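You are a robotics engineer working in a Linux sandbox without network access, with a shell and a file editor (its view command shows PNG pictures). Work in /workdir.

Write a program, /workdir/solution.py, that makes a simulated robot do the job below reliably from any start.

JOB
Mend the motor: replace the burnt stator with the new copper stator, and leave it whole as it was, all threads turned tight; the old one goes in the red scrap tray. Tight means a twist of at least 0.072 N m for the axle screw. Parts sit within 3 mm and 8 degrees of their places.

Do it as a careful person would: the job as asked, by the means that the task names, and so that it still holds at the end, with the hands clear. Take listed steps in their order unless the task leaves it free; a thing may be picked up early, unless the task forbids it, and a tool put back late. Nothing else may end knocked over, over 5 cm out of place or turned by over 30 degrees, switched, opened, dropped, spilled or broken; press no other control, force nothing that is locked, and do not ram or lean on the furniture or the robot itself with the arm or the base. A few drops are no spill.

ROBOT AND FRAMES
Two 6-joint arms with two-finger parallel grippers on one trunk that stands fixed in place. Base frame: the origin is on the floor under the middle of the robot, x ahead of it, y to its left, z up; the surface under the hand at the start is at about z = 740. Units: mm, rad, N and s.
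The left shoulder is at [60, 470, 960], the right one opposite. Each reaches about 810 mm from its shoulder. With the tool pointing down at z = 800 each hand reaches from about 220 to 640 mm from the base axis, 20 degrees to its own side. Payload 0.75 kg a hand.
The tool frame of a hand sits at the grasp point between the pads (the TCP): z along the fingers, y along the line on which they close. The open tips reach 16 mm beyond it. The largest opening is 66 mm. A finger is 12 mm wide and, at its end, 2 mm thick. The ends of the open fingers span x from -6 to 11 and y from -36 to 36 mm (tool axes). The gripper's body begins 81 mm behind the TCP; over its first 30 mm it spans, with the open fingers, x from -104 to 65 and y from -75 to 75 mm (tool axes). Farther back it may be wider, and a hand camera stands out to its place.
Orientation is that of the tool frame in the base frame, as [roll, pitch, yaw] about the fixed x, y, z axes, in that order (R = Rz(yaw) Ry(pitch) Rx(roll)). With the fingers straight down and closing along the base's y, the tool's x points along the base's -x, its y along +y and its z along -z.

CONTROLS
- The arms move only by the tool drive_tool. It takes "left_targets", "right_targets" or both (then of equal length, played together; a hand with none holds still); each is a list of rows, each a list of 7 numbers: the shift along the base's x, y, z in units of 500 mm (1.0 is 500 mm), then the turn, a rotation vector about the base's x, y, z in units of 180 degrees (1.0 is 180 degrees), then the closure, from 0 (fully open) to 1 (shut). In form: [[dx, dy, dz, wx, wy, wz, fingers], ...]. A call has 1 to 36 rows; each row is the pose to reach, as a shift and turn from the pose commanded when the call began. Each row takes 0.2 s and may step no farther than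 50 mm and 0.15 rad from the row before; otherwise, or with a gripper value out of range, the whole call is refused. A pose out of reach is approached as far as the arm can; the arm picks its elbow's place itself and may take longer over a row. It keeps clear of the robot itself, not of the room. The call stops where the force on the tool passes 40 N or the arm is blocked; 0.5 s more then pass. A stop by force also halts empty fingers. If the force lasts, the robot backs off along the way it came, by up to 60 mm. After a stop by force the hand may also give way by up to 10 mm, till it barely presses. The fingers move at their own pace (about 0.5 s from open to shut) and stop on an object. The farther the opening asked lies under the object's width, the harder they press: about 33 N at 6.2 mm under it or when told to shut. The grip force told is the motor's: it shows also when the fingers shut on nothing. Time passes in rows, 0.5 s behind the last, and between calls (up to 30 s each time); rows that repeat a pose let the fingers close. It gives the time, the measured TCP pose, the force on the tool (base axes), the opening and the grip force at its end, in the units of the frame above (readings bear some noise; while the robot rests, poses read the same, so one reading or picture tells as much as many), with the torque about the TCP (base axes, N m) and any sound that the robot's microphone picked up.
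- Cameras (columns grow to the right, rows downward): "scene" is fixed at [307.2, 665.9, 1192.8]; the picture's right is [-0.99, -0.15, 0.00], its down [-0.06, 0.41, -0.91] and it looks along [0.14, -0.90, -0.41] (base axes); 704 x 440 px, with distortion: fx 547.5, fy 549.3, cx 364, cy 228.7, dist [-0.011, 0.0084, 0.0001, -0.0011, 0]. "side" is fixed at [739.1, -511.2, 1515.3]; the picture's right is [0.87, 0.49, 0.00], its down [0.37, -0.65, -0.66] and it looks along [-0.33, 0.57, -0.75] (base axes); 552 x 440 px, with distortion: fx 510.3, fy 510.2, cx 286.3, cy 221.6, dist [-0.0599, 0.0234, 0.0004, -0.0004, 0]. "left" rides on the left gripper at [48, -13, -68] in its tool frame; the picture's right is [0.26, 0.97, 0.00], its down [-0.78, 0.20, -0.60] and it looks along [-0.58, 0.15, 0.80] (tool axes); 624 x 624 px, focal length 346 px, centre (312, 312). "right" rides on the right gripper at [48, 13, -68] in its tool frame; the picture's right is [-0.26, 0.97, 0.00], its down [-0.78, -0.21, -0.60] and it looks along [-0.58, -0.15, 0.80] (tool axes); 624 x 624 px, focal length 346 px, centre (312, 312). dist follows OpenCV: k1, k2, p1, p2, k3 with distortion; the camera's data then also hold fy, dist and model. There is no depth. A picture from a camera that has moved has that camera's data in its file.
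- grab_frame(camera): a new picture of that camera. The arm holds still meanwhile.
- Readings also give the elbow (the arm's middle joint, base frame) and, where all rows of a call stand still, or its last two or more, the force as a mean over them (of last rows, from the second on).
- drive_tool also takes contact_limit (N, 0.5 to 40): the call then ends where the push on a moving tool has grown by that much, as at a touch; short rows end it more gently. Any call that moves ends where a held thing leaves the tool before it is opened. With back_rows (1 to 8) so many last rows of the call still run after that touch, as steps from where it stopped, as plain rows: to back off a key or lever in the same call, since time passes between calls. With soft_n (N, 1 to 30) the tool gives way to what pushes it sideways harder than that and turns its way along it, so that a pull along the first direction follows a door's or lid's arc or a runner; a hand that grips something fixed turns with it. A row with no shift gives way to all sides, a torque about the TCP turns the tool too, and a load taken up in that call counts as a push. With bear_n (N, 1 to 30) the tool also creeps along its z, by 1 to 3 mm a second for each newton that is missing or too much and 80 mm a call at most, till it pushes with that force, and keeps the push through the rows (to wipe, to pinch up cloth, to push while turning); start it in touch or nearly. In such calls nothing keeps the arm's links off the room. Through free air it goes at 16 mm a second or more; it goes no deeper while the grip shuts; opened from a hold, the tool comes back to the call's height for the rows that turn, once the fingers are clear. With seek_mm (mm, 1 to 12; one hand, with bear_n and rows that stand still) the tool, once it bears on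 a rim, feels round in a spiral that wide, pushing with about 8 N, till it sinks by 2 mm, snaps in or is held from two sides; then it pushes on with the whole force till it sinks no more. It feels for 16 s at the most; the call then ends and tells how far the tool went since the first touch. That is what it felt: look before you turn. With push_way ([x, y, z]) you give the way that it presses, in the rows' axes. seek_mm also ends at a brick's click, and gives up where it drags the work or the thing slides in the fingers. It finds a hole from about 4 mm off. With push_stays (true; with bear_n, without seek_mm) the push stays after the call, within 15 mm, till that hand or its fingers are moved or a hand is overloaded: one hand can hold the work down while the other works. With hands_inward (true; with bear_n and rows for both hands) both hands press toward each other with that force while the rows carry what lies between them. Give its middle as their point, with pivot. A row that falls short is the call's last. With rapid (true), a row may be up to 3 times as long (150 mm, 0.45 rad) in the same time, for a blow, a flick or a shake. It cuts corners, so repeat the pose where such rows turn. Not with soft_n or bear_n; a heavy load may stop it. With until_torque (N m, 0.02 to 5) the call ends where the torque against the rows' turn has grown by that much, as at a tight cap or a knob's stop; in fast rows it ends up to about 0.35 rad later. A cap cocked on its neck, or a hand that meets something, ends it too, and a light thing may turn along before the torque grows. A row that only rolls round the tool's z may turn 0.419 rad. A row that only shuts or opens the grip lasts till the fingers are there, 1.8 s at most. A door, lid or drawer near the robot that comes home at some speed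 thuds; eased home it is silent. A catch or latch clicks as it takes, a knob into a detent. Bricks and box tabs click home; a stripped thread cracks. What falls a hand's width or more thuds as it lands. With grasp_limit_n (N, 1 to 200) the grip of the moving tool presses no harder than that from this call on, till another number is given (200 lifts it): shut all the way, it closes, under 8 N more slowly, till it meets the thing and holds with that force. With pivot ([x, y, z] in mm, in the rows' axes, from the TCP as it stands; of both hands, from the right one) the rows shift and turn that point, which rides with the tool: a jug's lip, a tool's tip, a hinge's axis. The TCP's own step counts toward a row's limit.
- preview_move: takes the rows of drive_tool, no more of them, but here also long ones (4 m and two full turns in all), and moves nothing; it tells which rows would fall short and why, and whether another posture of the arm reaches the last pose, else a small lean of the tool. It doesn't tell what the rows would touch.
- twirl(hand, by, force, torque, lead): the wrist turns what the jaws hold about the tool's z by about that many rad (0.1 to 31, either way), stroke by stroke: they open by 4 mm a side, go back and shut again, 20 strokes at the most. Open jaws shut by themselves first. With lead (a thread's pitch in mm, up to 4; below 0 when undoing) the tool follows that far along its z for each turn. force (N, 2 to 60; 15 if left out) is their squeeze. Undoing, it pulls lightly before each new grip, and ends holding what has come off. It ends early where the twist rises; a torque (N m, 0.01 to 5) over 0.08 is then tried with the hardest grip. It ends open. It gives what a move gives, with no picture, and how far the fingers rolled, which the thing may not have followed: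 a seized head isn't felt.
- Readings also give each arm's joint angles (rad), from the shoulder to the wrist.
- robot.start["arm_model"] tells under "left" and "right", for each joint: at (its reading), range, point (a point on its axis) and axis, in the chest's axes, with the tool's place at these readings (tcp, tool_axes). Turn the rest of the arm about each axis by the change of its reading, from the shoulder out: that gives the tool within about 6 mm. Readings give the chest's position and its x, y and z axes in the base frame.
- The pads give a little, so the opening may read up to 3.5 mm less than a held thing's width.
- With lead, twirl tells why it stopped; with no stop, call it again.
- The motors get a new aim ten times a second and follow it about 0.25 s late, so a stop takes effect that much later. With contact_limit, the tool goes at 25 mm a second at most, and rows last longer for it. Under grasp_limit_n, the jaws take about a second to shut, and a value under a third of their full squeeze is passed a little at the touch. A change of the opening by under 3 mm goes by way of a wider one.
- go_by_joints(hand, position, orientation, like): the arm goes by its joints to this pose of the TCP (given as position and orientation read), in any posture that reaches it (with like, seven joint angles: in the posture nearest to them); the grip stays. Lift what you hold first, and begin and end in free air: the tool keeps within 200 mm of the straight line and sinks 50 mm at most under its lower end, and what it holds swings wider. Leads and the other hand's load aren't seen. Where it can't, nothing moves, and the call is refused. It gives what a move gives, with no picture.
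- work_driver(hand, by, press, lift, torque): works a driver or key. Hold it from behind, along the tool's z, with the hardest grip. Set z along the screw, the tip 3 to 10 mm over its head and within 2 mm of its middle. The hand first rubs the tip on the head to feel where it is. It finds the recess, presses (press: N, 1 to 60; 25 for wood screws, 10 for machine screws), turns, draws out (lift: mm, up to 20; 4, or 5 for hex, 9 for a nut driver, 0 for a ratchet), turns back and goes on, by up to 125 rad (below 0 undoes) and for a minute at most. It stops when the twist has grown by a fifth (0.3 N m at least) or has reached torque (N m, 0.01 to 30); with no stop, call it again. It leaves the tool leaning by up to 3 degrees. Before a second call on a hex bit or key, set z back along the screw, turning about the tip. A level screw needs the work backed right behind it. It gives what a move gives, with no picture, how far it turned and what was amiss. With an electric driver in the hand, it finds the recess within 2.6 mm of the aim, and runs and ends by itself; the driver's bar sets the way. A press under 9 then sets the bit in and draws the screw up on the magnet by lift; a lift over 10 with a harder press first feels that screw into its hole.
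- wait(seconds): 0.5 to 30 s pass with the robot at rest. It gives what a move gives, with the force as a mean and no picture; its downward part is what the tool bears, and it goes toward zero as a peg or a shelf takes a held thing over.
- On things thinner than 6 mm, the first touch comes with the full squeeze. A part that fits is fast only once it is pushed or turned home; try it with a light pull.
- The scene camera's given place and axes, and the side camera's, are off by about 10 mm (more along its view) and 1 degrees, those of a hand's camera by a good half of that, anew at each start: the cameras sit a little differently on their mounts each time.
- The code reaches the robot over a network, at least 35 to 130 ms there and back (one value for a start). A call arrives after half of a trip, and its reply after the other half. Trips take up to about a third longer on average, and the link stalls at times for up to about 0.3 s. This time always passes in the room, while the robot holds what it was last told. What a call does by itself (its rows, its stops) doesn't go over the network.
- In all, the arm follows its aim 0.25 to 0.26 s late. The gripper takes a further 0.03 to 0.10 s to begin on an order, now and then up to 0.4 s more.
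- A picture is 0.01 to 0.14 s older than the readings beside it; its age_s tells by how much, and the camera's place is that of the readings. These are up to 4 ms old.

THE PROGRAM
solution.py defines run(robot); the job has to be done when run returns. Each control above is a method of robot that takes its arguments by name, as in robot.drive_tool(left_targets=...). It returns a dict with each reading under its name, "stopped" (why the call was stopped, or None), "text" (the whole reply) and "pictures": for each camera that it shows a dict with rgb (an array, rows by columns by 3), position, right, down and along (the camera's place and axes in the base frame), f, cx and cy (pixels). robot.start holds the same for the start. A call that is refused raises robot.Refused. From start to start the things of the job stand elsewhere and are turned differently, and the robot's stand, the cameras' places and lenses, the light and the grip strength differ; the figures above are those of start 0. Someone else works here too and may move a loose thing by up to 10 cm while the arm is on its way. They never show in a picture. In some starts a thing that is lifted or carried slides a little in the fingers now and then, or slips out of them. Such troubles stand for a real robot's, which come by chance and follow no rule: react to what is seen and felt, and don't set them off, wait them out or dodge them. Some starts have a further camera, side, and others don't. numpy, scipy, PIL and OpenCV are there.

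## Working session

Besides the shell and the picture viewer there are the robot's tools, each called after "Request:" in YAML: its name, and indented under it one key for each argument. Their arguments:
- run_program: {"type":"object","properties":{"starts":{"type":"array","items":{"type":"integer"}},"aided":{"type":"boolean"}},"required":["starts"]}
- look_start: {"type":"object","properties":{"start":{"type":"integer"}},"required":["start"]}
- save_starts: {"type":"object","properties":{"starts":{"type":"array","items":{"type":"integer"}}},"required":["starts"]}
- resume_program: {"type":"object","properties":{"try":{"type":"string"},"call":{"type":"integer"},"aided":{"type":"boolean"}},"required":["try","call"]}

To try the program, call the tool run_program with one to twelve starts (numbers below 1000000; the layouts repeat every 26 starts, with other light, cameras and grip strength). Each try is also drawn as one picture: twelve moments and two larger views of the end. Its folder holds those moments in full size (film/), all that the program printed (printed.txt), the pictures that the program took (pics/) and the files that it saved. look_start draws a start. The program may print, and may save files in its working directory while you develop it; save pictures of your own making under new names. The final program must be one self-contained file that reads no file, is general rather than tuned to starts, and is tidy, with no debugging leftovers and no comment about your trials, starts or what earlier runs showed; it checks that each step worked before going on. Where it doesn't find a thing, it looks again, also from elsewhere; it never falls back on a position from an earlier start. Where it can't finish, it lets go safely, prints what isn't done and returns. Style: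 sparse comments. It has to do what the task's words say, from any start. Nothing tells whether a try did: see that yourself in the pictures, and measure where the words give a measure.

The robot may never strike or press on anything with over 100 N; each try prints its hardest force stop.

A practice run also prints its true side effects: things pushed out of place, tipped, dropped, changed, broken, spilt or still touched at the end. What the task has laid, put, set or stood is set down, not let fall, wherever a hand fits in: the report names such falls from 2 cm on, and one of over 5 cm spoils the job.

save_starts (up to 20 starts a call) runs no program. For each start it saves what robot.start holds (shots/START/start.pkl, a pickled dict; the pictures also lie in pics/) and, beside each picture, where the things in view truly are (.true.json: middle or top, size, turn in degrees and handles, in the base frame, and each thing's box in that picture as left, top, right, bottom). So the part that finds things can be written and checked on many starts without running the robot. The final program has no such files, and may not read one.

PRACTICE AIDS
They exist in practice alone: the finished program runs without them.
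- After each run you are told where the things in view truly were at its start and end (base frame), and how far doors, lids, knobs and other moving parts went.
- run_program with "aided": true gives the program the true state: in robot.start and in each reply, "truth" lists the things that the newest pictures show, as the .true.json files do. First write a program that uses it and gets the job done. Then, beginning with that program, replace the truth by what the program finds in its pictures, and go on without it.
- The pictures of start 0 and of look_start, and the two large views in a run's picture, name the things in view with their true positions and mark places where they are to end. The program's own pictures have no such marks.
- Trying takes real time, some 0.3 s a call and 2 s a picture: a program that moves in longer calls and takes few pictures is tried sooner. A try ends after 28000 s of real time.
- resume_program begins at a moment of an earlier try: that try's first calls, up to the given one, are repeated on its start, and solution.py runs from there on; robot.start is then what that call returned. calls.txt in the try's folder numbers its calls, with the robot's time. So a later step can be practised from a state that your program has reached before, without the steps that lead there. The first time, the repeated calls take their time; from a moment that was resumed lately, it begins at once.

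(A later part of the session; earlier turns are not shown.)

```bash
cd /workdir && cat src/b_edges.py src/c_arm.py
```

```text
# Hue and its spread, then ranges of saturation and value, once the table's colour has been brought to TEAL.
TEAL = vec(90, 143, 143)
COLOURS = {'table': (180, 13, (.24, .52), (45, 400)), 'blue': (211, 16, (.6, 1), (35, 400)),
           'red': (357, 13, (.45, 1), (30, 400)), 'copper': (24, 14, (.35, 1), (60, 400)),
           'yellow': (48, 12, (.5, 1), (70, 400)), 'dark': (0, 180, (0, .6), (0, 58))}


def disc(radius):
    return cv2.getStructuringElement(cv2.MORPH_ELLIPSE, (2 * radius + 1,) * 2)


def white_balance(picture):
    rgb = np.asarray(picture['rgb'])[..., :3].astype(np.float32)
    h, s, v = cv2.split(cv2.cvtColor(rgb, cv2.COLOR_RGB2HSV))
    table = (np.abs(h - 180) < 28) & (s > .2) & (s < .6) & (v > 50)
    return TEAL / np.median(rgb[table], 0) if table.mean() > .05 else np.ones(3)


def sample(image, p):
    p = np.asarray(p, np.float32)
    flat = p.reshape(-1, p.shape[-2], 2)
    out = cv2.remap(image, flat[..., 0], flat[..., 1], cv2.INTER_LINEAR, borderMode=cv2.BORDER_REPLICATE)
    return out.reshape(p.shape[:-1] + image.shape[2:])


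class Shot:
    """A picture with the place (t) and axes (R) of its camera; covered marks what the hand hides."""

    def __init__(self, picture, R=None, t=None, balance=1.):
        self.image = (np.asarray(picture['rgb'])[..., :3] * balance).astype(np.float32)
        self.f = vec(picture['f'], picture.get('fy', picture['f']))
        self.c = vec(picture['cx'], picture['cy']) - .5
        self.R = orthonormal(np.stack([picture[k] for k in ('right', 'down', 'along')], 1)) if R is None else R
        self.t = np.array(picture['position'], float) if t is None else t
        self.covered = np.zeros(self.image.shape[:2], np.uint8)
        self.cache = {}

    def project(self, P):
        X = (P - self.t) @ self.R
        return X[..., :2] / np.maximum(X[..., 2:], 1) * self.f + self.c

    def ray(self, p):
        u = (np.asarray(p, float) - self.c) / self.f
        return np.concatenate([u, np.ones_like(u[..., :1])], -1) @ self.R.T

    def drop(self, p, z):
        d = self.ray(p)
        return self.t + d * ((z - self.t[2]) / np.minimum(d[..., 2:], -1e-3))

    def sees(self, p, margin=5):
        h, w = self.covered.shape
        i = np.clip(np.rint(p), 0, [w - 1, h - 1]).astype(int)
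        return (p > margin).all(-1) & (p < [w - margin, h - margin]).all(-1) & (self.covered[i[..., 1], i[..., 0]] == 0)

    def coloured(self, name):
        if 'hsv' not in self.cache:
            self.cache['hsv'] = cv2.split(cv2.cvtColor(cv2.GaussianBlur(self.image, (0, 0), .8), cv2.COLOR_RGB2HSV))
        if name not in self.cache:
            (h, s, v), (hue, spread, saturation, value) = self.cache['hsv'], COLOURS[name]
            mask = (np.abs(wrap(h - hue, 360)) <= spread) & (s >= saturation[0]) & (s <= saturation[1])
            self.cache[name] = (mask & (v > value[0]) & (v < value[1]) & (self.covered == 0)).astype(np.float32)
        return self.cache[name]

    def share(self, name, P, unseen=0.):
        """How many of the points in view have this colour, as a share."""
        p = self.project(P)
        seen = self.sees(p)
        return float(sample(self.coloured(name), p)[seen].mean()) if seen.sum() > len(p) / 4 else unseen

    def blobs(self, name, z, join=3):
        """Patches of a colour, as places on the plane at z with their areas in square mm."""
        mask = cv2.morphologyEx(self.coloured(name), cv2.MORPH_CLOSE, disc(join)).astype(np.uint8)
        for contour in cv2.findContours(mask, cv2.RETR_EXTERNAL, cv2.CHAIN_APPROX_NONE)[0]:
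            if len(contour) > 16 and (unit(self.ray(contour[:, 0]))[:, 2] < -.35).all():
                hull = self.drop(cv2.convexHull(contour)[:, 0], z)[:, :2].astype(np.float32)
                m = cv2.moments(hull)
                if m['m00'] > 20:
                    yield vec(m['m10'] / m['m00'], m['m01'] / m['m00'], z), m['m00'], hull

    def across(self, P, T):
        """Image points and outward normals of edge points P that run anticlockwise along T."""
        p = self.project(P)
        d = unit(self.project(P + .01 * T) - p)
        return p, np.stack([-d[..., 1], d[..., 0]], -1)

    def slopes(self):
        if 'slopes' not in self.cache:
            g = cv2.GaussianBlur(np.sqrt(self.image + 8), (0, 0), 1.3)
            self.cache['slopes'] = [cv2.Sobel(g, cv2.CV_32F, a, 1 - a, scale=.125) for a in (1, 0)]
        return self.cache['slopes']

    def contrast(self, p, n):
        gx, gy = self.slopes()
        return np.linalg.norm(sample(gx, p) * n[..., :1] + sample(gy, p) * n[..., 1:], axis=-1)

    def edges(self, p, n, reach):
        """Offset along n and strength of the sharpest edge near each p."""
        s = np.arange(-reach - 3, reach + 3.01, .5)
        profile = sample(self.image, p[:, None] + s[:, None] * n[:, None])
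        d = 2 * np.linalg.norm(gaussian_filter1d(profile, 1.6, axis=1, order=1), axis=2)
        peak = (d[:, 6:-6] >= d[:, 5:-7]) & (d[:, 6:-6] >= d[:, 7:-5])
        rank = np.where(peak, np.sqrt(d[:, 6:-6]) / (1 + .5 * (s[6:-6] / reach) ** 2), 0)
        i, k = np.arange(len(p)), rank.argmax(1) + 6
        bend = np.minimum(d[i, k - 1] - 2 * d[i, k] + d[i, k + 1], -1e-6)
        return s[k] + np.clip(.25 * (d[i, k - 1] - d[i, k + 1]) / bend, -.5, .5), d[i, k] * peak.any(1)


class Fit:
    def __init__(self, R, t, share, count, information):
        self.R, self.t, self.share, self.count, self.information = R, t, share, count, information


def fit_outline(shot, outline, R, t, prior, reaches=(4, 2.5, 1.5, 1.5), centre=None):
    """Pose (R, t) that lays outline(camera place in the thing's frame) on the picture's edges.

    prior holds the standard deviations of shift and turn about centre (the first guess if left out)."""
    R0, t0 = (R, t) if centre is None else centre
    stiff = np.diag(1 / np.asarray(prior, float) ** 2) if np.ndim(prior) == 1 else prior
    share, count, information = 0., 0, np.zeros((6, 6))
    for reach in reaches:
        P, T = outline((shot.t - t) @ R)
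        p, n = shot.across(P @ R.T + t, T @ R.T)
        seen = shot.sees(p)
        if seen.sum() < 8:
            return Fit(R, t, 0., 0, np.zeros((6, 6)))
        P, p, n = P[seen], p[seen], n[seen]
        offset, strength = shot.edges(p, n, reach)
        goal, found = p + offset[:, None] * n, strength > 2
        for scale in (reach / 2, reach / 3, reach / 4, reach / 4):
            W = P @ R.T + t
            X = (W - shot.t) @ shot.R
            e = ((X[:, :2] / X[:, 2:] * shot.f + shot.c - goal) * n).sum(1)
            m = n * shot.f / X[:, 2:]
            g = np.c_[m, -(m * X[:, :2]).sum(1) / X[:, 2]] @ shot.R.T
            A = np.c_[g, np.cross(W - t, g)]
            weight = found / (1 + (e / scale) ** 2) ** 1.5 * min(1, 25 / len(e)) / scale ** 2
            information = A.T @ (A * weight[:, None])
            x = -np.linalg.solve(information + stiff, A.T @ (weight * e) + stiff @ np.r_[t - t0, rotvec(R @ R0.T)])
            R, t = rot(x[3:]) @ R, t + x[:3]
        good = found & (np.abs(e) < .9)
        share, count = good.mean(), int(good.sum())
    return Fit(R, t, share, count, information)


def best_shift(shot, outline, R, t, shifts):
    """Of the given shifts of a thing, the one that shows most contrast along its outline."""
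    P, T = outline((shot.t - t) @ R)
    every = max(1, len(P) // 90)
    p, n = shot.across((P[::every] @ R.T + t)[None] + shifts[:, None], (T[::every] @ R.T)[None])
    seen = shot.sees(p)
    score = (np.tanh(shot.contrast(p, n) / .5) * seen).sum(1) / (seen.sum(1) + .15 * p.shape[1])
    return t + shifts[score.argmax()], score.max()


def grid(half, step):
    axes = [np.arange(-np.floor(h / step), np.floor(h / step) + .5) * step for h in half]
    return np.stack(np.meshgrid(*axes, indexing='ij'), -1).reshape(-1, len(half))


def ring(radius, z, count=72):
    a = np.linspace(0, 2 * np.pi, count, endpoint=False)
    return np.c_[radius * np.cos(a), radius * np.sin(a), z + 0 * a], np.c_[-np.sin(a), np.cos(a), 0 * a]


def frame(a, b, z, count=30):
    corners = np.array([[a, -b, z], [a, b, z], [-a, b, z], [-a, -b, z]])
    sides = np.roll(corners, -1, 0) - corners
    P = corners[:, None] + np.linspace(.04, .96, count)[:, None] * sides[:, None]
    return P.reshape(-1, 3), np.repeat(unit(sides), count, 0)


def segment(a, b, count=3):
    a, b = vec(*a), vec(*b)
    return np.linspace(a, b, count), np.tile(unit(b - a), (count, 1))


def around(P, count):
    return np.vstack([np.asarray(P, float) @ spin(2 * np.pi * i / count).T for i in range(count)])


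def repeated(edge, count):
    return around(edge[0], count), around(edge[1], count)


def turned_away(edge, eye):
    """Edge points whose side wall the eye can't see, so that they lie on the silhouette."""
    P, T = edge
    return (np.cross(T, UP) * (eye - P)).sum(1) < 0


def behind(P, eye, radius, low, high, axis=(0, 0)):
    """Points that an upright cylinder hides from an eye above them."""
    start = np.maximum(low, P[:, 2])
    slant = (eye - P)[:, :2] / np.maximum(eye[2] - P[:, 2:], 1)
    a = P[:, :2] - axis + slant * (start - P[:, 2])[:, None]
    d = slant * (high - start)[:, None]
    s = np.clip(-(a * d).sum(1) / ((d * d).sum(1) + 1e-9), 0, 1)
    return (start < high) & (np.linalg.norm(a + s[:, None] * d, axis=1) < radius)


def only(edge, keep):
    return edge[0][keep], edge[1][keep]


def far_side(edge, eye):
    return only(edge, turned_away(edge, eye))


def near_side(edge, eye):
    return only(edge, ~turned_away(edge, eye))


def unhidden(edge, eye, *cylinder):
    return only(edge, ~behind(edge[0], eye, *cylinder))


def joined(*edges):
    return np.vstack([e[0] for e in edges]), np.vstack([e[1] for e in edges])


# The three straight edges of a fingertip, in tool axes from its pad's plane.
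FINGER = np.array([[[10.5, 7.36, 4.], [8.1, 2.01, 16.15]],
                   [[8.1, 0., 16.15], [-1.6, -.13, 15.84]],
                   [[-1.6, -.13, 15.84], [-5.9, 1.08, 4.05]]])
TIP = 16.


def finger_outline(width):
    edges = []
    for side in (-1, 1):
        for (a, b), s in zip(FINGER, (np.linspace(-.8, .9, 24), np.linspace(.15, .85, 8), np.linspace(.1, 1.8, 24))):
            P = (a + s[:, None] * (b - a) + [0, width / 2, 0]) * [1, side, 1]
            edges.append((P, np.tile(unit(b - a) * [side, 1, side], (len(s), 1))))
    return joined(*edges)


def find_mount(picture, R, t, width):
    """Place of a hand camera in its tool frame, from the outline of the dark fingers."""
    shot, outline = Shot(picture, R, t), finger_outline(width)
    light = cv2.GaussianBlur(np.log(shot.image.max(2) + 10), (0, 0), 2)
    shifts = (grid((13, 13, 18), 1.5) * [1, 1, 1.5]) @ R.T
    p, n = shot.across(outline[0][None, ::2] + shifts[:, None], outline[1][None, ::2])
    score = np.clip(sample(light, p + 5 * n) - sample(light, p - 5 * n), -1, 1).mean(1)
    fit = fit_outline(shot, lambda eye: outline, np.eye(3), shifts[score.argmax()], [30] * 3 + [.03] * 3, (7, 4, 2, 1.5, 1.5))
    return fit.R.T @ R, fit.R.T @ (t - fit.t), fit.share


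def cover(shot, P):
    hull = cv2.convexHull(np.rint(shot.project(P)).astype(np.int32))
    cv2.fillConvexPoly(shot.covered, hull, 1)
    cv2.polylines(shot.covered, [hull], True, 1, 9)


def cover_fingers(shot, p, R, width):
    a, b, c = FINGER
    corners = np.array([a[1], b[0], b[1], c[0] + 5.2 * (c[1] - c[0]), a[1] + 5.2 * (a[0] - a[1]), [24, 30, -44]])
    for side in (-1, 1):
        cover(shot, ((corners + [0, width / 2, 0]) * [1, side, 1]) @ R.T + p)


# Per joint, rad: half the play that friction leaves about the command, and the sag under the arm's weight.
PLAY = vec(2.5, 14, 6, 4, 5, 4) / 1000
SAG = vec(0, -20, -12, 0, 3, 0) / 1000
RUN_UP = vec(6, 12, 10, 12, 12, 12) / 1000
OPEN = 66.
ROLL = 2.9


class Stuck(Trouble):
    pass


class Lost(Trouble):
    def __init__(self, thing, how='is not where it was'):
        super().__init__(f'the {thing.name} {how}')
        self.thing = thing


class Arm:
    """One arm. Poses count from the top of the motor's plate, under the axle (the site), and are true ones:
    the readings are corrected by the joint offsets that the pictures reveal."""

    def __init__(self, robot, hand, state):
        self.robot, self.hand, self.state = robot, hand, state
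        self.side = 1 if hand == 'left' else -1
        self.chain = Chain(robot.start['arm_model'][hand], np.array(robot.start['chest position']))
        self.site = np.eye(3), vec(0, 0, 750)
        self.offsets, self.sag, self.heading = np.zeros(6), SAG.copy(), np.zeros(6)
        self.aim, self.in_step, self.closure = self.q, False, 0.
        self.load = self.held = None
        self.views = []
        picture = robot.start['pictures'][hand]
        given, (p, R) = Shot(picture), self.read_pose()
        self.given_mount = self.mount = R.T @ given.R, R.T @ (given.t - p)
        self.balance = white_balance(picture)
        self.mount_known = False
        self.measure_mount(picture)

    def reading(self, name):
        return self.state[f'{self.hand}_{name}']

    def read_pose(self):
        return np.array(self.reading('position'), float), Rotation.from_euler('xyz', self.reading('orientation')).as_matrix()

    def to_site(self, p, R=np.eye(3)):
        return (p - self.site[1]) @ self.site[0], self.site[0].T @ R

    def from_site(self, p, R):
        return p @ self.site[0].T + self.site[1], self.site[0] @ R

    def place(self, q):
        return self.to_site(*self.chain.forward(q + self.offsets)[:2])

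    @property
    def q(self):
        return self.chain.inverse(*self.read_pose(), np.array(self.reading('joint angles'))[JOINTS])

    @property
    def pose(self):
        return self.place(self.q)

    @property
    def p(self):
        return self.pose[0]

    @property
    def R(self):
        return self.pose[1]

    @property
    def width(self):
        return self.reading('gripper_width')

    def slack(self, p, R):
        return self.chain.slack(*self.from_site(p, R))

    def outward(self, p):
        """The yaw that looks from the shoulder toward p."""
        return azimuth(p - self.to_site(self.chain.shoulder)[0])

    def within_reach(self, p, R):
        """p, drawn toward the shoulder if it is too far off."""
        p, back = np.array(p, float), spin(self.outward(p))[:, 0] * 3
        for _ in range(200):
            if self.slack(p, R) > 5:
                break
            p -= back
        return p

    def joints_for(self, p, R, near=None):
        return self.chain.inverse(*self.from_site(p, R), (self.q if near is None else near) + self.offsets) - self.offsets

    def note(self, reply):
        self.state.update({k: v for k, v in reply.items() if k.startswith(('left_', 'right_'))})
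        return reply

    def jump(self, q):
        """Go by the joints, which also makes the commanded pose known exactly."""
        aim = q + self.sag
        p, R, _ = self.chain.forward(aim)
        try:
            reply = self.note(self.robot.go_by_joints(hand=self.hand, position=p.tolist(), like=np.insert(aim, 2, 0).tolist(),
                                                      orientation=Rotation.from_matrix(R).as_euler('xyz').tolist()))
        except self.robot.Refused:
            return
        self.in_step = not reply['stopped']
        self.aim = aim if self.in_step else self.q + self.sag

    def play(self, aims, closures=None, **options):
        """Send joint aims as rows of drive_tool; a step that is too long for a row is split."""
        closures = [self.closure] * len(aims) if closures is None else closures
        steps, last = [], self.aim
        for aim, closure in zip(aims, closures):
            (p0, R0, _), (p1, R1, _) = self.chain.forward(last), self.chain.forward(aim)
            if self.in_step and np.abs(aim - last)[:5].max() < 1e-9:
                parts = int(abs(aim[5] - last[5]) / .415) + 1
            else:
                parts = int(max(norm(p1 - p0) / 44, norm(rotvec(R1 @ R0.T)) / .14, np.abs(aim - last).max() / .3)) + 1
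            steps += [(last + (aim - last) * i / parts, closure) for i in range(1, parts + 1)]
            last = aim
        while steps:
            (p0, R0, _), rows = self.chain.forward(self.aim), []
            for aim, closure in steps[:36]:
                p, R, _ = self.chain.forward(aim)
                rows.append([*((p - p0) / 500).tolist(), *(rotvec(R @ R0.T) / np.pi).tolist(), float(closure)])
            reply = self.note(self.robot.drive_tool(**{self.hand + '_targets': rows}, **options))
            self.aim, self.closure, steps = aim, closure, steps[36:]
            if reply['stopped'] or 'bear_n' in options:
                self.aim, self.in_step, steps = self.q + self.sag, False, []
            if self.load and self.width < self.load.width - 8:
                raise Lost(self.let_go(), 'slipped out of the fingers')
        return not reply['stopped']

    def follow(self, poses):
        qs = [self.q]
        for p, R in poses:
            qs.append(self.joints_for(p, R, qs[-1]))
        return qs

    def line(self, p, R, step):
        """Joint angles along the straight line to a pose, both ends included."""
        p0, R0 = self.pose
        turn = rotvec(R @ R0.T)
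        count = int(max(norm(p - p0) / step, norm(turn) / .13)) + 1
        return self.follow((p0 + s * (p - p0), rot(s * turn) @ R0) for s in np.arange(1, count + 1) / count)

    def lead(self, qs):
        """Aims that take the joints through these angles in spite of sag and friction."""
        aims = []
        for before, q in zip(qs, qs[1:]):
            self.heading = np.where(np.abs(q - before) > 4e-4, np.sign(q - before), self.heading)
            aims.append(q + self.sag + self.heading * PLAY)
        return aims

    def learn(self, q, gain):
        self.sag = self.sag + gain * np.clip(q - self.q, -.03, .03)

    def move(self, p, R, step=40., **options):
        return self.play(self.lead(self.line(p, R, step)), **options)

    def land(self, p, R, side=.5, height=1., tries=6, rise=12 * UP, worst=30.):
        """Come down on a pose till it is met; friction repeats only when each joint arrives the same way."""
        goal, sag = self.joints_for(p, R), self.sag
        back = self.joints_for(p + rise, R, goal) - goal
        back = np.where(np.abs(back) > RUN_UP / 2, np.sign(back), 1) * np.maximum(np.abs(back), RUN_UP)
        for i in range(tries):
            free = self.play(self.lead(self.line(p + rise, R, 25)[:-1] + [goal + back * s for s in (1, 1, .6, .25, 0)]))
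            miss = self.p - p
            if not free or miss[2] > worst:
                self.sag = sag
                return False
            self.learn(goal, (.8, .6, .5)[min(i, 2)])
            if norm(miss[:2]) < side and abs(miss[2]) < height:
                break
        return norm(miss[:2]) < 2 * side and abs(miss[2]) < 2 * height

    def grip(self, width):
        return self.play([self.aim], [float(np.clip(1 - width / OPEN, 0, 1))])

    def roll(self, angle, **options):
        return self.play([np.r_[self.aim[:5], angle]], **options)

    def relax(self):
        """Take off whatever push the command still holds."""
        self.heading = np.zeros(6)
        self.play([self.q + self.sag])

    def hold(self, part):
        p, R = self.pose
        self.load, self.held = part, (R.T @ part.R, (part.t - p) @ R)

    def carry_along(self):
        p, R = self.pose
        self.load.R, self.load.t = R @ self.held[0], p + R @ self.held[1]

    def let_go(self):
        self.carry_along()
        part, self.load = self.load, None
        return part

    def measure_mount(self, picture):
        R, t, share = find_mount(picture, *self.given_mount, self.width)
        if share > .85:
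            self.mount, self.mount_known = (R, t), True

    def look(self):
        picture = self.robot.grab_frame(camera=self.hand)['pictures'][self.hand]
        if not self.mount_known and self.width > OPEN - 3:
            self.measure_mount(picture)
        shot = Shot(picture, balance=self.balance)
        shot.q = self.q
        self.place_camera(shot)
        cover_fingers(shot, *self.pose, self.width)
        return shot

    def place_camera(self, shot):
        p, R = self.place(shot.q)
        shot.R, shot.t = R @ self.mount[0], p + R @ self.mount[1]

    def shift_site(self, by):
        self.site = self.site[0], self.site[1] + self.site[0] @ by

    def calibrate(self, shot, fit):
        """Work out the joint offsets and the site anew, with one more view of the motor."""
        p, R = self.place(shot.q)
        noise = np.diag(vec(.4, .4, .5, .002, .002, .003) ** 2)
        weight = np.linalg.inv(np.linalg.inv(fit.information + np.diag(vec(1, 1, 1, 100, 100, 100) * 1e-3)) + noise)
        axes = np.kron(np.eye(2), self.site[0])
        self.views.append((shot.q, R.T @ fit.R, R.T @ (fit.t - p), axes @ weight @ axes.T))
        for _ in range(3):
            H = np.diag(np.r_[[1 / .04 ** 2] * 6, 1e-6, 1e-6, 1 / 3 ** 2, 1e-3])
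            b = H @ np.r_[self.offsets, 0, 0, self.site[1][2] - 750, 0]
            for q, R_seen, t_seen, weight in self.views:
                p, R, J = self.chain.forward(q + self.offsets)
                e = np.r_[p + R @ t_seen - self.site[1], rotvec(R @ R_seen @ self.site[0].T)]
                A = np.c_[J, -np.eye(6)[:, [0, 1, 2, 5]]]
                A[:3, :6] += np.cross(J[3:].T, R @ t_seen).T
                H, b = H + A.T @ weight @ A, b + A.T @ weight @ e
            x = -np.linalg.solve(H, b)
            self.offsets = self.offsets + x[:6]
            self.site = spin(x[9]) @ self.site[0], self.site[1] + x[6:9]
```

```bash
cd /workdir && cat src/d_things.py src/e_bench.py
```

```text
# Sizes of the motor, from the top of its plate.
TABLE = -10.
PLATE = (44.1, 59.)
FLANGE = (24.4, 25.)
AXLE = 61.
SCREW = 71.
DRIVER = 152.


def plate_outline(eye):
    return unhidden(far_side(frame(*PLATE, 0), eye), eye, 26.5, 18, 60)


def base_outline(eye):
    return joined(plate_outline(eye), near_side(ring(FLANGE[0], FLANGE[1] - 1.9), eye))


def motor_outline(eye):
    return joined(unhidden(plate_outline(eye), eye, 10, 58, SCREW), unhidden(far_side(ring(24, 58), eye), eye, 9.5, 58, SCREW),
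                  unhidden(far_side(ring(8.85, 66.6, 36), eye), eye, 5, 67, SCREW))


def screw_outline(eye):
    return joined(far_side(ring(3.58, 0, 24), eye), ring(2.79, 0, 20), near_side(ring(4.41, -3.9, 24), eye))


def spot_motor(shot, yaws):
    """The best fit of the whole motor to any blue patch of the bell's size that has the table around it."""
    best = None
    for top, area, _ in shot.blobs('blue', 56):
        if 900 < area < 3600 and shot.share('table', top * [1, 1, 0] + ring(105, TABLE)[0]) > .4:
            guesses = [(*best_shift(shot, motor_outline, spin(yaw), top * [1, 1, 0], grid((12, 12, 0), 2)), yaw) for yaw in yaws]
            for t, _, yaw in sorted(guesses, key=lambda g: -g[1])[:3]:
                fit = fit_outline(shot, motor_outline, spin(yaw), t, [20, 20, 20, .1, .1, .1], (10, 7, 5, 3, 2, 1.5, 1.5))
                if fit.share > .6 and fit.count > (best.count if best else 55):
                    best = fit
    return best


def spot_driver(shot):
    """The place of a yellow cap that has a dark handle under it."""
    for cap, area, _ in shot.blobs('yellow', DRIVER - 10):
        handle = cap - np.outer(np.arange(18, 56, 3), UP)
        if 300 < area < 1100 and shot.share('dark', handle) + shot.share('yellow', handle) > .6:
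            return cap


def coverage(shot, tint, areas, R, places):
    """For each place of a thing, how much more of its first areas than of its second ones is tinted."""
    shares = []
    for P in areas:
        p = shot.project(places[:, None] + P @ R.T)
        seen = shot.sees(p)
        shares.append((sample(tint, p) * seen).sum(1) / np.maximum(seen.sum(1), .6 * len(P)))
    return shares[0] - shares[1]


class Thing:
    """Something of known shape and colour. Its frame (R, t) has its origin in the middle of its top."""
    period = 0.
    least_match, least_share = .3, .5

    def __init__(self):
        self.R, self.t = np.eye(3), None

    def prepare(self, shot, t):
        """The picture to fit edges in, and how much each of its pixels has the thing's colour."""
        return shot, cv2.GaussianBlur(shot.coloured(self.colour), (0, 0), 1.5)

    def fit(self, shot, R, t, shift, turn, axes=np.eye(3)):
        """The pose that the picture shows within about shift and turn (along these axes) of R, t; None if it isn't there."""
        shot, tint = self.prepare(shot, t)
        areas, shift, turn = self.areas((shot.t - t) @ R), vec(*shift), vec(*turn)
        sight = rot(between(UP, unit(t - shot.t))) * [1, 1, 2.5]

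        def places(middle, count, step):
            P = middle + grid((count * step,) * 3, step) @ sight.T
            return P[(np.abs((P - t) @ axes) <= shift + 1.5 * step).all(1) | (P == middle).all(1)]

        def best(turns, places):
            scores = [coverage(shot, tint, areas, Q, places) for Q in turns]
            i, k = np.unravel_index(np.argmax(scores), np.shape(scores))
            return turns[i], places[k], scores[i][k]

        spins = [R @ spin(a) for a in np.unique(np.arange(-4, 5) * self.period / 9) if abs(a) <= turn[2]]
        turns = [rot(axes @ w) @ S for w in grid(turn * [1, 1, 0], .15) if norm(w) <= turn.max() for S in spins]
        R1, t1, _ = best(spins, places(t, 5, self.step))
        for step in (self.step / 2, self.step / 3):
            R1, t1, _ = best(turns, t1 + grid((step, step, 0), step) @ sight.T)
            R1, t1, _ = best([R1], places(t1, 3, step))
        both = np.kron(np.eye(2), axes)
        prior = both @ np.diag(1 / np.r_[shift, turn[:2], turn[2] if self.period else .001] ** 2) @ both.T
        reaches = np.maximum(self.step * shot.f[0] / norm(t - shot.t) * vec(1, .7, .5, .35, 0, 0), (3, 2.5, 2, 2, 1.5, 1.5))
        starts = [(R, t)] + [(R1, t1 + depth * (t1 - shot.t)) for depth in (0, -.03, .03)]
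        fit = max((fit_outline(shot, self.outline, *start, prior, reaches, (R, t)) for start in starts), key=lambda f: f.count)
        fit.match = coverage(shot, tint, areas, fit.R, fit.t[None])[0]
        return fit if fit.match > self.least_match and fit.share > self.least_share else None


class Tray(Thing):
    name, colour = 'scrap tray', 'red'
    half, height, floor = (65., 50.), 32., TABLE + 4
    period, step = np.pi, 5.
    least_match = .6

    def outline(self, eye, grow=0.):
        a, b = np.add(self.half, grow)
        return joined(far_side(frame(a, b, 0, 16), eye), near_side(frame(a, b, -self.height, 16), eye))

    def areas(self, eye):
        return self.outline(eye, -7)[0], self.outline(eye, 7)[0]

    def places(self, inset):
        """Places on its floor that keep this far from its walls."""
        return grid((*np.subtract(self.half, 3 + inset), 0), 4) @ self.R.T + np.r_[self.t[:2], self.floor]

    def holds(self, place):
        return (np.abs((place - self.t) @ self.R)[:2] < self.half).all() and place[2] < self.t[2] + 10

    def search(self, shot):
        for t, area, hull in shot.blobs(self.colour, TABLE + self.height / 2, 4):
            if 7000 < area < 30000:
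                for quarter in (0, 90):
                    R = spin(np.radians(cv2.minAreaRect(hull)[2] + quarter))
                    fit = self.fit(shot, R, np.r_[t[:2], TABLE + self.height], (25, 25, 3), (.02, .02, .3))
                    if fit:
                        yield fit


class Part(Thing):
    """A part of the motor. Its top sits at seat; going on, it first touches entry higher. It is gripped depth below its top."""
    doubt, vague = (.46, .46, 1), False

    def __init__(self, mounted=True):
        self.R, self.t = np.eye(3), vec(0, 0, self.seat) if mounted else None
        self.home, self.inspected = np.eye(3), False

    def body(self):
        """Points round its top and its foot, in its own frame."""
        return np.vstack([ring(self.radius, z, 16)[0] for z in (0, -self.height)])

    @property
    def mounted(self):
        return self.t is not None and norm(self.t - [0, 0, self.seat]) < 3

    def search(self, shot):
        """Fits to all patches of the right colour and size, on the table or on something low."""
        top = TABLE + 5 + self.height
        for t, area, _ in shot.blobs(self.colour, top - self.patch_depth, 4):
            if self.patch[0] < area < self.patch[1]:
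                fit = self.fit(shot, levelled(self.R), np.r_[t[:2], top], (self.radius / 2, self.radius / 2, 7), self.doubt)
                if fit:
                    yield fit


class Stator(Part):
    radius, height, seat, entry, depth, width, opening = 20., 17., 42., 36., 7., 39.6, 56.
    period, step, patch, patch_depth = np.pi / 6, 2., (550, 2600), 2.
    sides = repeated(joined(segment((11, -1.87, -.55), (17, -3.16, -.55)), segment((17, 3.16, -.55), (11, 1.87, -.55))), 12)
    ends = repeated(segment((19, -2.5, -.6), (19, 2.5, -.6)), 12)
    windings = around([[r, y * r / 17, -1] for r in (11, 14, 17) for y in (-2, 0, 2)], 12)
    slots = around([[13, 0, -1], [17, 0, -1]] @ spin(np.pi / 12).T, 12)


class NewStator(Stator):
    name, colour = 'copper stator', 'copper'
    step = 1.5

    def prepare(self, shot, t):
        """Closing the dark lines between the wires leaves the edges of the windings."""
        shot = copy.copy(shot)
        shot.image = cv2.morphologyEx(shot.image, cv2.MORPH_CLOSE, disc(int(np.clip(.5 * shot.f[0] / norm(t - shot.t) + .5, 1, 3))))
        orange = cv2.GaussianBlur(np.minimum(shot.image[..., 0] - shot.image[..., 2], 2.5 * (shot.image[..., 1] - shot.image[..., 2])), (0, 0), 1)
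        return shot, np.clip(orange / 110, 0, 1)

    def outline(self, eye):
        return joined(ring(7.8, 0, 30), ring(4.33, 0, 18), self.sides, self.ends)

    def areas(self, eye):
        return self.windings, np.vstack([self.slots, ring(21.5, -1, 24)[0], ring(6.3, 0, 18)[0]])


class BurntStator(Stator):
    name, colour = 'burnt stator', 'dark'
    patch_depth, least_share, doubt, vague = 8.5, .3, (.02, .02, .01), True

    def outline(self, eye, grow=0.):
        return joined(far_side(ring(19.2 + grow, -1), eye), near_side(ring(19.4 + grow, -16), eye))

    def areas(self, eye):
        return np.vstack([self.windings, self.outline(eye, -2.5)[0]]), self.outline(eye, 3)[0]


class Bearing(Part):
    name, colour = 'bearing', 'red'
    radius, height, seat, entry, depth, width, opening = 11., 11., 53., 19., 3., 20.4, 36.
    step, patch, patch_depth = 1., (130, 420), 0.

    def outline(self, eye):
        return joined(far_side(ring(11, -.54, 40), eye), near_side(ring(11, -10.25, 40), eye),
                      ring(8.74, -.23, 36), ring(6.2, -.23, 30), ring(4.38, 0, 20))

    def areas(self, eye):
        return ring(7.5, -.2, 30)[0], np.vstack([ring(10, 0, 20)[0], ring(5, 0, 20)[0]])


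class Bell(Part):
    """The rotor bell; the washer and the loose screw ride on it."""
    name, colour = 'rotor bell', 'blue'
    radius, height, seat, entry, depth, width, opening = 24.3, 32., 58., 16., 12., 48.2, OPEN
    period, step, patch, patch_depth = np.pi / 3, 2., (1000, 3600), 2.
    holes = repeated((ring(4.6, 0, 12)[0] + [0, 14.8, 0], ring(4.6, 0, 12)[1]), 6)

    def in_view(self, edge, eye):
        return unhidden(unhidden(edge, eye, 10, 0, 9), eye, 6, 9, 19)

    def outline(self, eye):
        return joined(self.in_view(joined(far_side(ring(24, 0), eye), near_side(self.holes, eye)), eye),
                      near_side(ring(24.2, -9.2, 48), eye), near_side(ring(24.2, -32.2, 48), eye))

    def areas(self, eye):
        face = np.vstack([ring(21.8, 0, 36)[0], around([[12, 0, 0], [15, 0, 0], [18, 0, 0]], 6)])
        holes = around([[0, 12.5, 0], [0, 17, 0], [2.3, 14.8, 0], [-2.3, 14.8, 0]], 6)
        return (self.in_view((face, face), eye)[0],
                np.vstack([self.in_view((holes, holes), eye)[0], far_side(ring(26.5, 0, 36), eye)[0], ring(6, 9, 8)[0]]))

    def screw_height(self, shot):
        """How far the screw's head stands above its tight place; None if it isn't there."""
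        seated = self.t + (SCREW - self.seat) * self.R[:, 2]
        shifts = grid((.6, .6, 6.5), .3) + [0, 0, 6]
        t, _ = best_shift(shot, screw_outline, self.R, seated, shifts[::3] @ self.R.T)
        rise = (t - seated) @ self.R[:, 2]
        fit = fit_outline(shot, screw_outline, self.R, t, [.15, .15, 3, .02, .02, .01], (3, 2, 1.5), (self.R, seated + rise * self.R[:, 2]))
        return (fit.t - seated) @ self.R[:, 2] if fit.share > .6 else None

    def recess(self, shot):
        """The grey values of the tight screw's recess."""
        fit = fit_outline(shot, screw_outline, self.R, self.t + (SCREW - self.seat) * UP, [.3, .3, .3, .01, .01, .01], (3, 2, 1.5))
        P = grid((2.4, 2.4, 0), .3)
        return sample(cv2.GaussianBlur(shot.image.mean(2), (0, 0), 1), shot.project(P[np.linalg.norm(P, axis=1) < 2.4] + fit.t))


def hand_points(arm, width):
    """Points on the hand and on what it holds, in tool axes, and the room that each should keep."""
    near = [[x, side * (width / 2 + y), TIP - d] for d in (0, 6, 13, 22, 32, 44, 58, 72, 86)
            for x in (-1.6 - .36 * d, 3, 8.1 + .2 * d) for y in (0, 2 + .44 * d) for side in (-1, 1)]
    if arm.load:
        near += list(arm.load.body() @ arm.held[0].T + arm.held[1])
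    far = np.vstack([grid((18, 27, 0), 9) + [52, -13 * arm.side, -58], grid((85, 75, 0), 15) + [-24, 0, -81],
                     grid((0, 75, 0), 15) + [65, 0, -81], grid((0, 75, 0), 15) + [-135, 0, -111], ring(60, -200, 12)[0]])
    return np.vstack([near, far]), np.r_[np.zeros(len(near)), np.full(len(far), 8.)]


class Bench:
    """What stands on the table. Ground that never showed the table's colour counts as taken."""
    CELL, HALF = 4., (440, 640, 0)

    def __init__(self, parts, tray):
        self.parts, self.tray, self.driver = parts, tray, None
        self.cells = (grid(self.HALF, self.CELL) + [0, 0, TABLE]).reshape(int(2 * self.HALF[0] / self.CELL) + 1, -1, 3)
        self.free = np.zeros(self.cells.shape[:2], bool)
        self.ground = self.slope = self.room = None

    def add(self, shot):
        p = shot.project(self.cells)
        table = cv2.erode(shot.coloured('table'), disc(2))
        self.free |= (sample(table, p) > .9) & shot.sees(p) & (unit(self.cells - shot.t)[..., 2] < -.4)
        cap = spot_driver(shot)
        self.driver = self.driver if cap is None else cap
        self.redraw()

    def redraw(self):
        """Small patches of taken ground are low things; large ones rise from their edge, as the leaflet does."""
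        known = np.min([self.beside(self.cells, solid) for solid in self.solids()], 0) < 8
        taken = (~self.free & ~known).astype(np.uint8)
        large = cv2.morphologyEx(taken, cv2.MORPH_OPEN, disc(int(70 / self.CELL)))
        self.slope = 1.4 * self.CELL * cv2.distanceTransform(large, cv2.DIST_L2, 5)
        self.ground = TABLE + np.clip(self.slope, 8 * taken, 265)
        self.room = self.CELL * cv2.distanceTransform(self.free.astype(np.uint8), cv2.DIST_L2, 5)

    def rule_out(self, place, radius):
        self.free &= np.linalg.norm(self.cells[..., :2] - place[:2], axis=-1) > radius
        self.redraw()

    def cell(self, P):
        i = np.rint((P[..., :2] + self.HALF[:2]) / self.CELL).astype(int)
        return tuple(np.clip(i[..., k], 0, self.free.shape[k] - 1) for k in (0, 1))

    def on_table(self, place):
        return self.slope[self.cell(place)] < 15

    def solids(self, skip=()):
        """Upright prisms with rounded corners: middle, axes, half sizes, corner radius and top."""
        axle, square = np.zeros(3), np.eye(3)
        solids = [(axle, square, np.add(PLATE, 1), 0, 0), (axle, square, 0, *FLANGE), (axle, square, 0, 7, AXLE)]
        if self.driver is not None:
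            solids += [(self.driver, square, 0, 78, 46), (self.driver, square, 0, 17, DRIVER)]
        if self.tray.t is not None:
            (a, b), R, t = self.tray.half, self.tray.R, self.tray.t
            solids += [(t + side * R @ wall, R, half, 1.5, TABLE + self.tray.height) for side in (-1, 1)
                       for wall, half in ((vec(a - 1.5, 0, 0), (0, b)), (vec(0, b - 1.5, 0), (a, 0)))]
        for part in self.parts:
            if part.t is not None and part not in skip:
                solids.append((part.t, square, 0, part.radius, part.t[2] + part.radius * np.sin(tilt(part.R))))
                if isinstance(part, Bell):
                    solids.append((part.t, square, 0, 9, part.t[2] + 18))
        return solids

    @staticmethod
    def beside(P, solid):
        middle, R, half, radius, _ = solid
        return np.linalg.norm(np.maximum(np.abs((P[..., :2] - middle[:2]) @ R[:2, :2]) - half, 0), axis=-1) - radius

    def gap(self, P, skip=()):
        gap = (P[..., 2] - self.ground[self.cell(P)]) * np.where(self.slope[self.cell(P)] > 8, .6, 1)
        for solid in self.solids(skip):
            side, over = self.beside(P, solid) - 2, P[..., 2] - solid[4]
            gap = np.minimum(gap, np.where((side > 0) & (over > 0), np.hypot(side, over), np.maximum(side, over)))
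        return gap

    def clearance(self, arm, p, R, width, skip=()):
        """The least room that the hand has at each of these poses."""
        points, room = hand_points(arm, width)
        return (self.gap(p[..., None, :] + points @ np.swapaxes(R, -1, -2), (*skip, arm.load)) - room).min(-1)

    def spots(self, part):
        """Places on the bare table for a part, with the room around it at each."""
        places = self.cells[::3, ::3]
        room = np.min([self.room[::3, ::3] + 4] + [self.beside(places, solid) for solid in self.solids((part,))], 0) - part.radius
        return places[room > 10], room[room > 10]
```

```bash
cd /workdir && cat src/f_hands.py
```

```text
PAD = vec(3, 0, 10)
MARGIN = 14.
HOVER = 45.
CEILING = 280.
# Base x, y and yaw from which the right hand sees the table; the left hand's are their mirror images.
LOOKOUTS = ((300, -400, -.6), (300, -330, 0), (440, -330, -.3), (440, -230, 0), (300, -120, .3), (300, -10, 1))


def heading_of(R):
    return azimuth(np.cross(R[:, 1], UP))


class Hands:
    """Looking, moving, taking and setting down, with either arm."""

    def __init__(self, robot):
        state = dict(robot.start)
        self.right, self.left = Arm(robot, 'right', state), Arm(robot, 'left', state)
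        self.bell, self.bearing, self.burnt, self.copper = Bell(), Bearing(), BurntStator(), NewStator(mounted=False)
        self.tray = Tray()
        self.bench = Bench((self.bell, self.bearing, self.burnt, self.copper), self.tray)
        self.busy = None
        self.heading = None

    def travel(self, arm, p, R):
        """Go to a pose, as low as clears what stands on the way."""
        if self.busy not in (None, arm):
            self.rest(self.busy)
        self.busy = arm
        (p0, R0), q0, q1 = arm.pose, arm.q, arm.joints_for(arm.within_reach(p, R), R)
        q1[5] = np.clip(wrap(q1[5]), -ROLL, ROLL) if abs(q1[5]) > ROLL + .1 else q1[5]
        shares = np.linspace(0, 1, int(max(norm(p - p0) / 12, np.abs(q1 - q0).max() / .06)) + 2)
        turns = np.array([arm.place(q0 + s * (q1 - q0))[1] for s in shares])
        line = p0 + shares[:, None] * (p - p0)
        for height in np.r_[np.arange(min(p0[2], p[2]), CEILING, 8), CEILING]:
            path = np.array([arm.within_reach(np.r_[a[:2], max(a[2], height)], Q) for a, Q in zip(line, turns)])
            if self.bench.clearance(arm, path, turns, arm.width).min() > MARGIN:
                break
        free = path[0][2] < p0[2] + 2 or arm.move(path[0], R0, step=20)
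        free = free and arm.play(arm.lead(arm.follow(list(zip(path, turns))[::-2][::-1][1:] or [(path[-1], R)])))
        free = free and (path[-1][2] < p[2] + 2 or arm.move(arm.within_reach(p, R), R, step=20))
        if not free:
            raise Trouble(f'the {arm.hand} hand was stopped on its way')

    def rest(self, arm):
        self.travel(arm, *arm.to_site(vec(300, 400 * arm.side, 1020), facing(0)))
        self.busy = None

    def look(self, arm):
        """A picture; what the hand holds is measured in it, then masked."""
        shot = arm.look()
        if arm.load:
            part = arm.load
            arm.carry_along()
            if not part.vague:
                self.measure_load(arm, shot)
            cover(shot, part.body() * 1.05 @ part.R.T + part.t)
        return shot

    def measure_load(self, arm, shot):
        part, axes = arm.load, arm.R
        fit = part.fit(shot, part.R, part.t, (7, .4, 9), (.02, .46, .2), axes)
        if not fit:
            raise Trouble(f"can't see how the {part.name} lies in the fingers")
        turn = between(fit.R[:, 2], part.R[:, 2])
        if norm(turn) < .06:
            fit = part.fit(shot, rot(turn) @ fit.R, fit.t, (1, .4, 1), (.008, .008, .05), axes) or fit
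        part.R, part.t = fit.R, fit.t
        arm.hold(part)

    def look_at(self, arm, place, height, back=0., turn=0.):
        R = facing(arm.outward(place) + turn)
        p = arm.within_reach(place + height * UP + back * R[:, 0], R)
        while p[2] < CEILING and self.bench.clearance(arm, p, R, OPEN) < MARGIN:
            p = arm.within_reach(p + 8 * UP, R)
        self.travel(arm, p, R)
        if not arm.load and arm.width < OPEN - 3:
            arm.grip(OPEN)
        return self.look(arm)

    def best_find(self, thing, shots):
        fits = [fit for shot in shots for fit in thing.search(shot) if self.bench.on_table(fit.t)]
        return max(fits, key=lambda fit: fit.match + fit.share + fit.count / 200, default=None)

    def sight(self, thing, shot, shift=8.):
        """Measure a thing anew; tells how far it is from where it was thought to be."""
        fit = thing.fit(shot, thing.R, thing.t, (shift, shift, 4), (.015, .015, .2))
        if not fit:
            raise Lost(thing)
        moved = norm(fit.t - thing.t)
        thing.R, thing.t = levelled(fit.R) if tilt(fit.R) < .1 else fit.R, fit.t
        return moved

    def anchor(self, arm, shot):
        """Put the site where this picture shows the motor's base."""
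        fit = fit_outline(shot, base_outline, np.eye(3), np.zeros(3), [2, 2, 1.5, .004, .004, .01], (9, 6, 4, 2.5, 1.5, 1.5))
        if fit.share > .6 and fit.count > 25:
            arm.shift_site(fit.t)
            arm.place_camera(shot)
            if arm.load:
                arm.carry_along()

    def nearer_arm(self, place):
        return self.right if self.right.slack(place, facing(self.right.outward(place), .4)) > 0 else self.left

    def hunt(self, thing):
        """Look for a thing round its last place, then all over the table."""
        def shots():
            if last is not None:
                arm = self.busy or self.nearer_arm(last)
                for height, back, turn in ((120, 30, 0), (170, 90, 0), (170, 30, 1.2), (170, 30, -1.2)):
                    yield self.look_at(arm, last * [1, 1, 0], height, back, turn)
            for arm in (self.right, self.left):
                for x, y, yaw in LOOKOUTS:
                    self.travel(arm, *arm.to_site(vec(x, -y * arm.side, 1000), facing(-yaw * arm.side)))
                    yield self.look(arm)

        last = thing.t
        for shot in shots():
            fit = isinstance(thing, Part) and not thing.vague and thing.fit(shot, thing.home, vec(0, 0, thing.seat), (4, 4, 4), (.02, .02, 1))
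            fit = fit or self.best_find(thing, [shot])
            if fit:
                thing.R, thing.t = fit.R, fit.t
                self.bench.add(shot)
                return self.inspect(thing) if isinstance(thing, Part) else None
        raise Trouble(f"can't find the {thing.name}")

    def inspect(self, part):
        """Tilt shows best at a slant, so look from two sides."""
        arm, finds = self.nearer_arm(part.t), []
        for turn in (0, -1.1, 1.1):
            shot = self.look_at(arm, part.t, 65, 40, turn)
            fit = part.fit(shot, levelled(part.R), part.t, (14, 14, 9), part.doubt)
            if fit:
                slant = np.arccos(unit(shot.t - fit.t) @ fit.R[:, 2])
                finds.append((min(slant, .6) + fit.share, fit))
                if len(finds) > 1 or (slant > .45 and fit.share > .85):
                    break
        if not finds:
            raise Lost(part)
        fit, part.inspected = max(finds, key=lambda find: find[0])[1], True
        part.R, part.t = levelled(fit.R) if tilt(fit.R) < .1 else fit.R, fit.t

    def costs(self, arm, p, R, width, skip=()):
        """How awkward it is to work at these places with the tool's axes R; infinite where it can't be done."""
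        p = np.atleast_2d(p)
        aside = np.abs(wrap(np.array([arm.outward(a) for a in p]) - heading_of(R)))
        slack = np.minimum(arm.slack(p, R), arm.slack(p + 25 * UP, R))
        costs = np.where((slack > 6) & (aside < 2.6), np.maximum(14 - slack, 0) * .03, np.inf)
        costs += .3 * (abs(wrap(heading_of(R) - self.heading)) if arm is self.right and self.heading is not None else aside)
        able = np.isfinite(costs)
        if able.any():
            at, above = (self.bench.clearance(arm, p[able] + rise * UP, R, width, skip) for rise in (0, 10))
            costs[able] += np.where(at > -3, .15 * np.maximum(10 - above, 0), np.inf)
        return costs

    @staticmethod
    def grasp(part, yaw, lean):
        R = part.R @ facing(yaw, lean)
        return part.t - part.depth * part.R[:, 2] - R @ PAD, R

    def best_grasp(self, arm, part):
        """Cost, yaw and lean of the easiest grasp; the yaws put the pads on a stator's teeth."""
        return min((4 * abs(lean) + self.costs(arm, *self.grasp(part, yaw, lean), part.opening, (part,))[0], yaw, lean)
                   for lean in np.arange(0, .65, .1) for yaw in np.arange(12) * np.pi / 6)

    def take(self, arm, part):
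        cost, yaw, lean = self.best_grasp(arm, part)
        if cost == np.inf:
            raise Trouble(f"the {arm.hand} hand can't get at the {part.name}")
        mounted = part.mounted
        arm.grip(part.opening)
        p, R = self.grasp(part, yaw, lean)
        self.travel(arm, p + HOVER * part.R[:, 2], R)
        for rise, side in ((24, 2.), (0, .7), (None, 0)):
            shot = arm.look()
            if mounted:
                self.anchor(arm, shot)
            if not (mounted and part.vague) and self.sight(part, shot) > (4 if rise is None else 12):
                raise Lost(part, 'has been moved')
            if rise is not None:
                p, R = self.grasp(part, yaw, lean)
                arm.land(p + rise * part.R[:, 2], R, side, 1.4 * side, 4, 12 * part.R[:, 2], worst=9)
        if norm(arm.p - p) > 4:
            raise Trouble(f"the fingers don't get round the {part.name}")
        arm.grip(0)
        if abs(arm.width - part.width) > 2.5:
            raise Lost(part, "isn't in the grip as it should be")
        if mounted:
            part.home = levelled(part.R)
        arm.hold(part)
        arm.held[1][1] = 0
        self.lift(arm, mounted)

    def lift(self, arm, mounted):
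        part, (p, R) = arm.load, arm.pose
        under = FLANGE[0] + part.radius + 6 - norm(part.t[:2])
        if not mounted and under > 0 and part.t[2] < FLANGE[1]:
            p = p + under * unit(part.t * [1, 1, 0]) + 2 * UP
            arm.move(p, R, step=3)
        clear = AXLE + 8 + part.height - part.seat if mounted else 20
        for rise in (7, 14, clear):
            arm.move(arm.within_reach(p + rise * UP, R), R, step=4 if rise < 15 else 8)
            if arm.p[2] < p[2] + rise - 7.5:
                arm.move(p, R, step=4)
                self.release(arm)
                raise Stuck(f"the {part.name} doesn't come up")

    def release(self, arm):
        arm.relax()
        part = arm.let_go()
        arm.grip(part.opening)
        p, R = arm.pose
        arm.move(arm.within_reach(p + HOVER * UP, R), R, step=12)

    def best_set_down(self, arm, places, costs):
        """Cost, place and tool axes of the easiest way to stand the load on one of the places."""
        order = np.argsort(costs)
        flat = rot(between(arm.R @ arm.held[0][:, 2], UP)) @ arm.R
        best = np.inf, None, None
        for base in [spin(-heading_of(flat)) @ flat] + [facing(0, lean) for lean in np.arange(0, .65, .1)]:
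            tipped = tilt(base @ arm.held[0])
            for yaw in np.arange(12) * np.pi / 6 if tipped < .32 else ():
                R, extra = spin(yaw) @ base, 5 * tipped
                able = order[(arm.slack(self.standing(arm, places[order], R), R) > 6) & (costs[order] + extra < best[0])][:40]
                if len(able):
                    total = costs[able] + extra + self.costs(arm, self.standing(arm, places[able], R), R, arm.load.opening)
                    if total.min() < best[0]:
                        best = total.min(), places[able[total.argmin()]], R
        return best

    @staticmethod
    def standing(arm, place, R):
        """The tool's position at which its load just touches the ground at place."""
        body = (arm.load.body() @ arm.held[0].T + arm.held[1]) @ R.T
        return place - np.r_[body[:, :2].mean(0), body[:, 2].min()]

    def set_down(self, arm, place, R):
        p = self.standing(arm, place, R)
        arm.land(p + 9 * UP, R, 2, 2, 2)
        for depth in (7, 13, 19):
            arm.move(p - depth * UP, R, step=4)
            if arm.p[2] - p[2] > 3.5 - depth:
                break
        if arm.p[2] - p[2] > 4.5:
            arm.move(p + 30 * UP, R, step=10)
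            return False
        part = arm.load
        self.release(arm)
        part.R, part.t = levelled(part.R), np.r_[part.t[:2], place[2] + part.height]
        return True

    def park(self, arm, taker):
        """Stand the load on the bare table, where the arm taker can take it straight from above."""
        part = arm.load
        for _ in range(5):
            arm.carry_along()
            places, room = self.bench.spots(part)
            costs = np.linalg.norm(places[:, :2] - part.t[:2], axis=1) / 200 + np.maximum(40 - room, 0) / 25
            costs += np.clip(16 - taker.slack(places + 20 * UP, DOWN), 0, None) / 12
            for other in self.bench.parts:
                if other is not part and other.t is not None and not other.mounted:
                    costs += np.maximum((140 if other is self.copper else 90) - np.linalg.norm(places - other.t, axis=1), 0) / 40
            cost, place, R = self.best_set_down(arm, places, costs)
            if cost == np.inf:
                break
            self.travel(arm, self.standing(arm, place, R) + 40 * UP, R)
            shot = self.look(arm)
            if shot.share('table', place + grid((part.radius + 4,) * 2 + (0,), 4), unseen=1.) > .85 and self.set_down(arm, place, R):
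                return self.sight(part, arm.look())
            self.bench.rule_out(place, 30)
        raise Trouble(f'no place to put the {part.name}')
```

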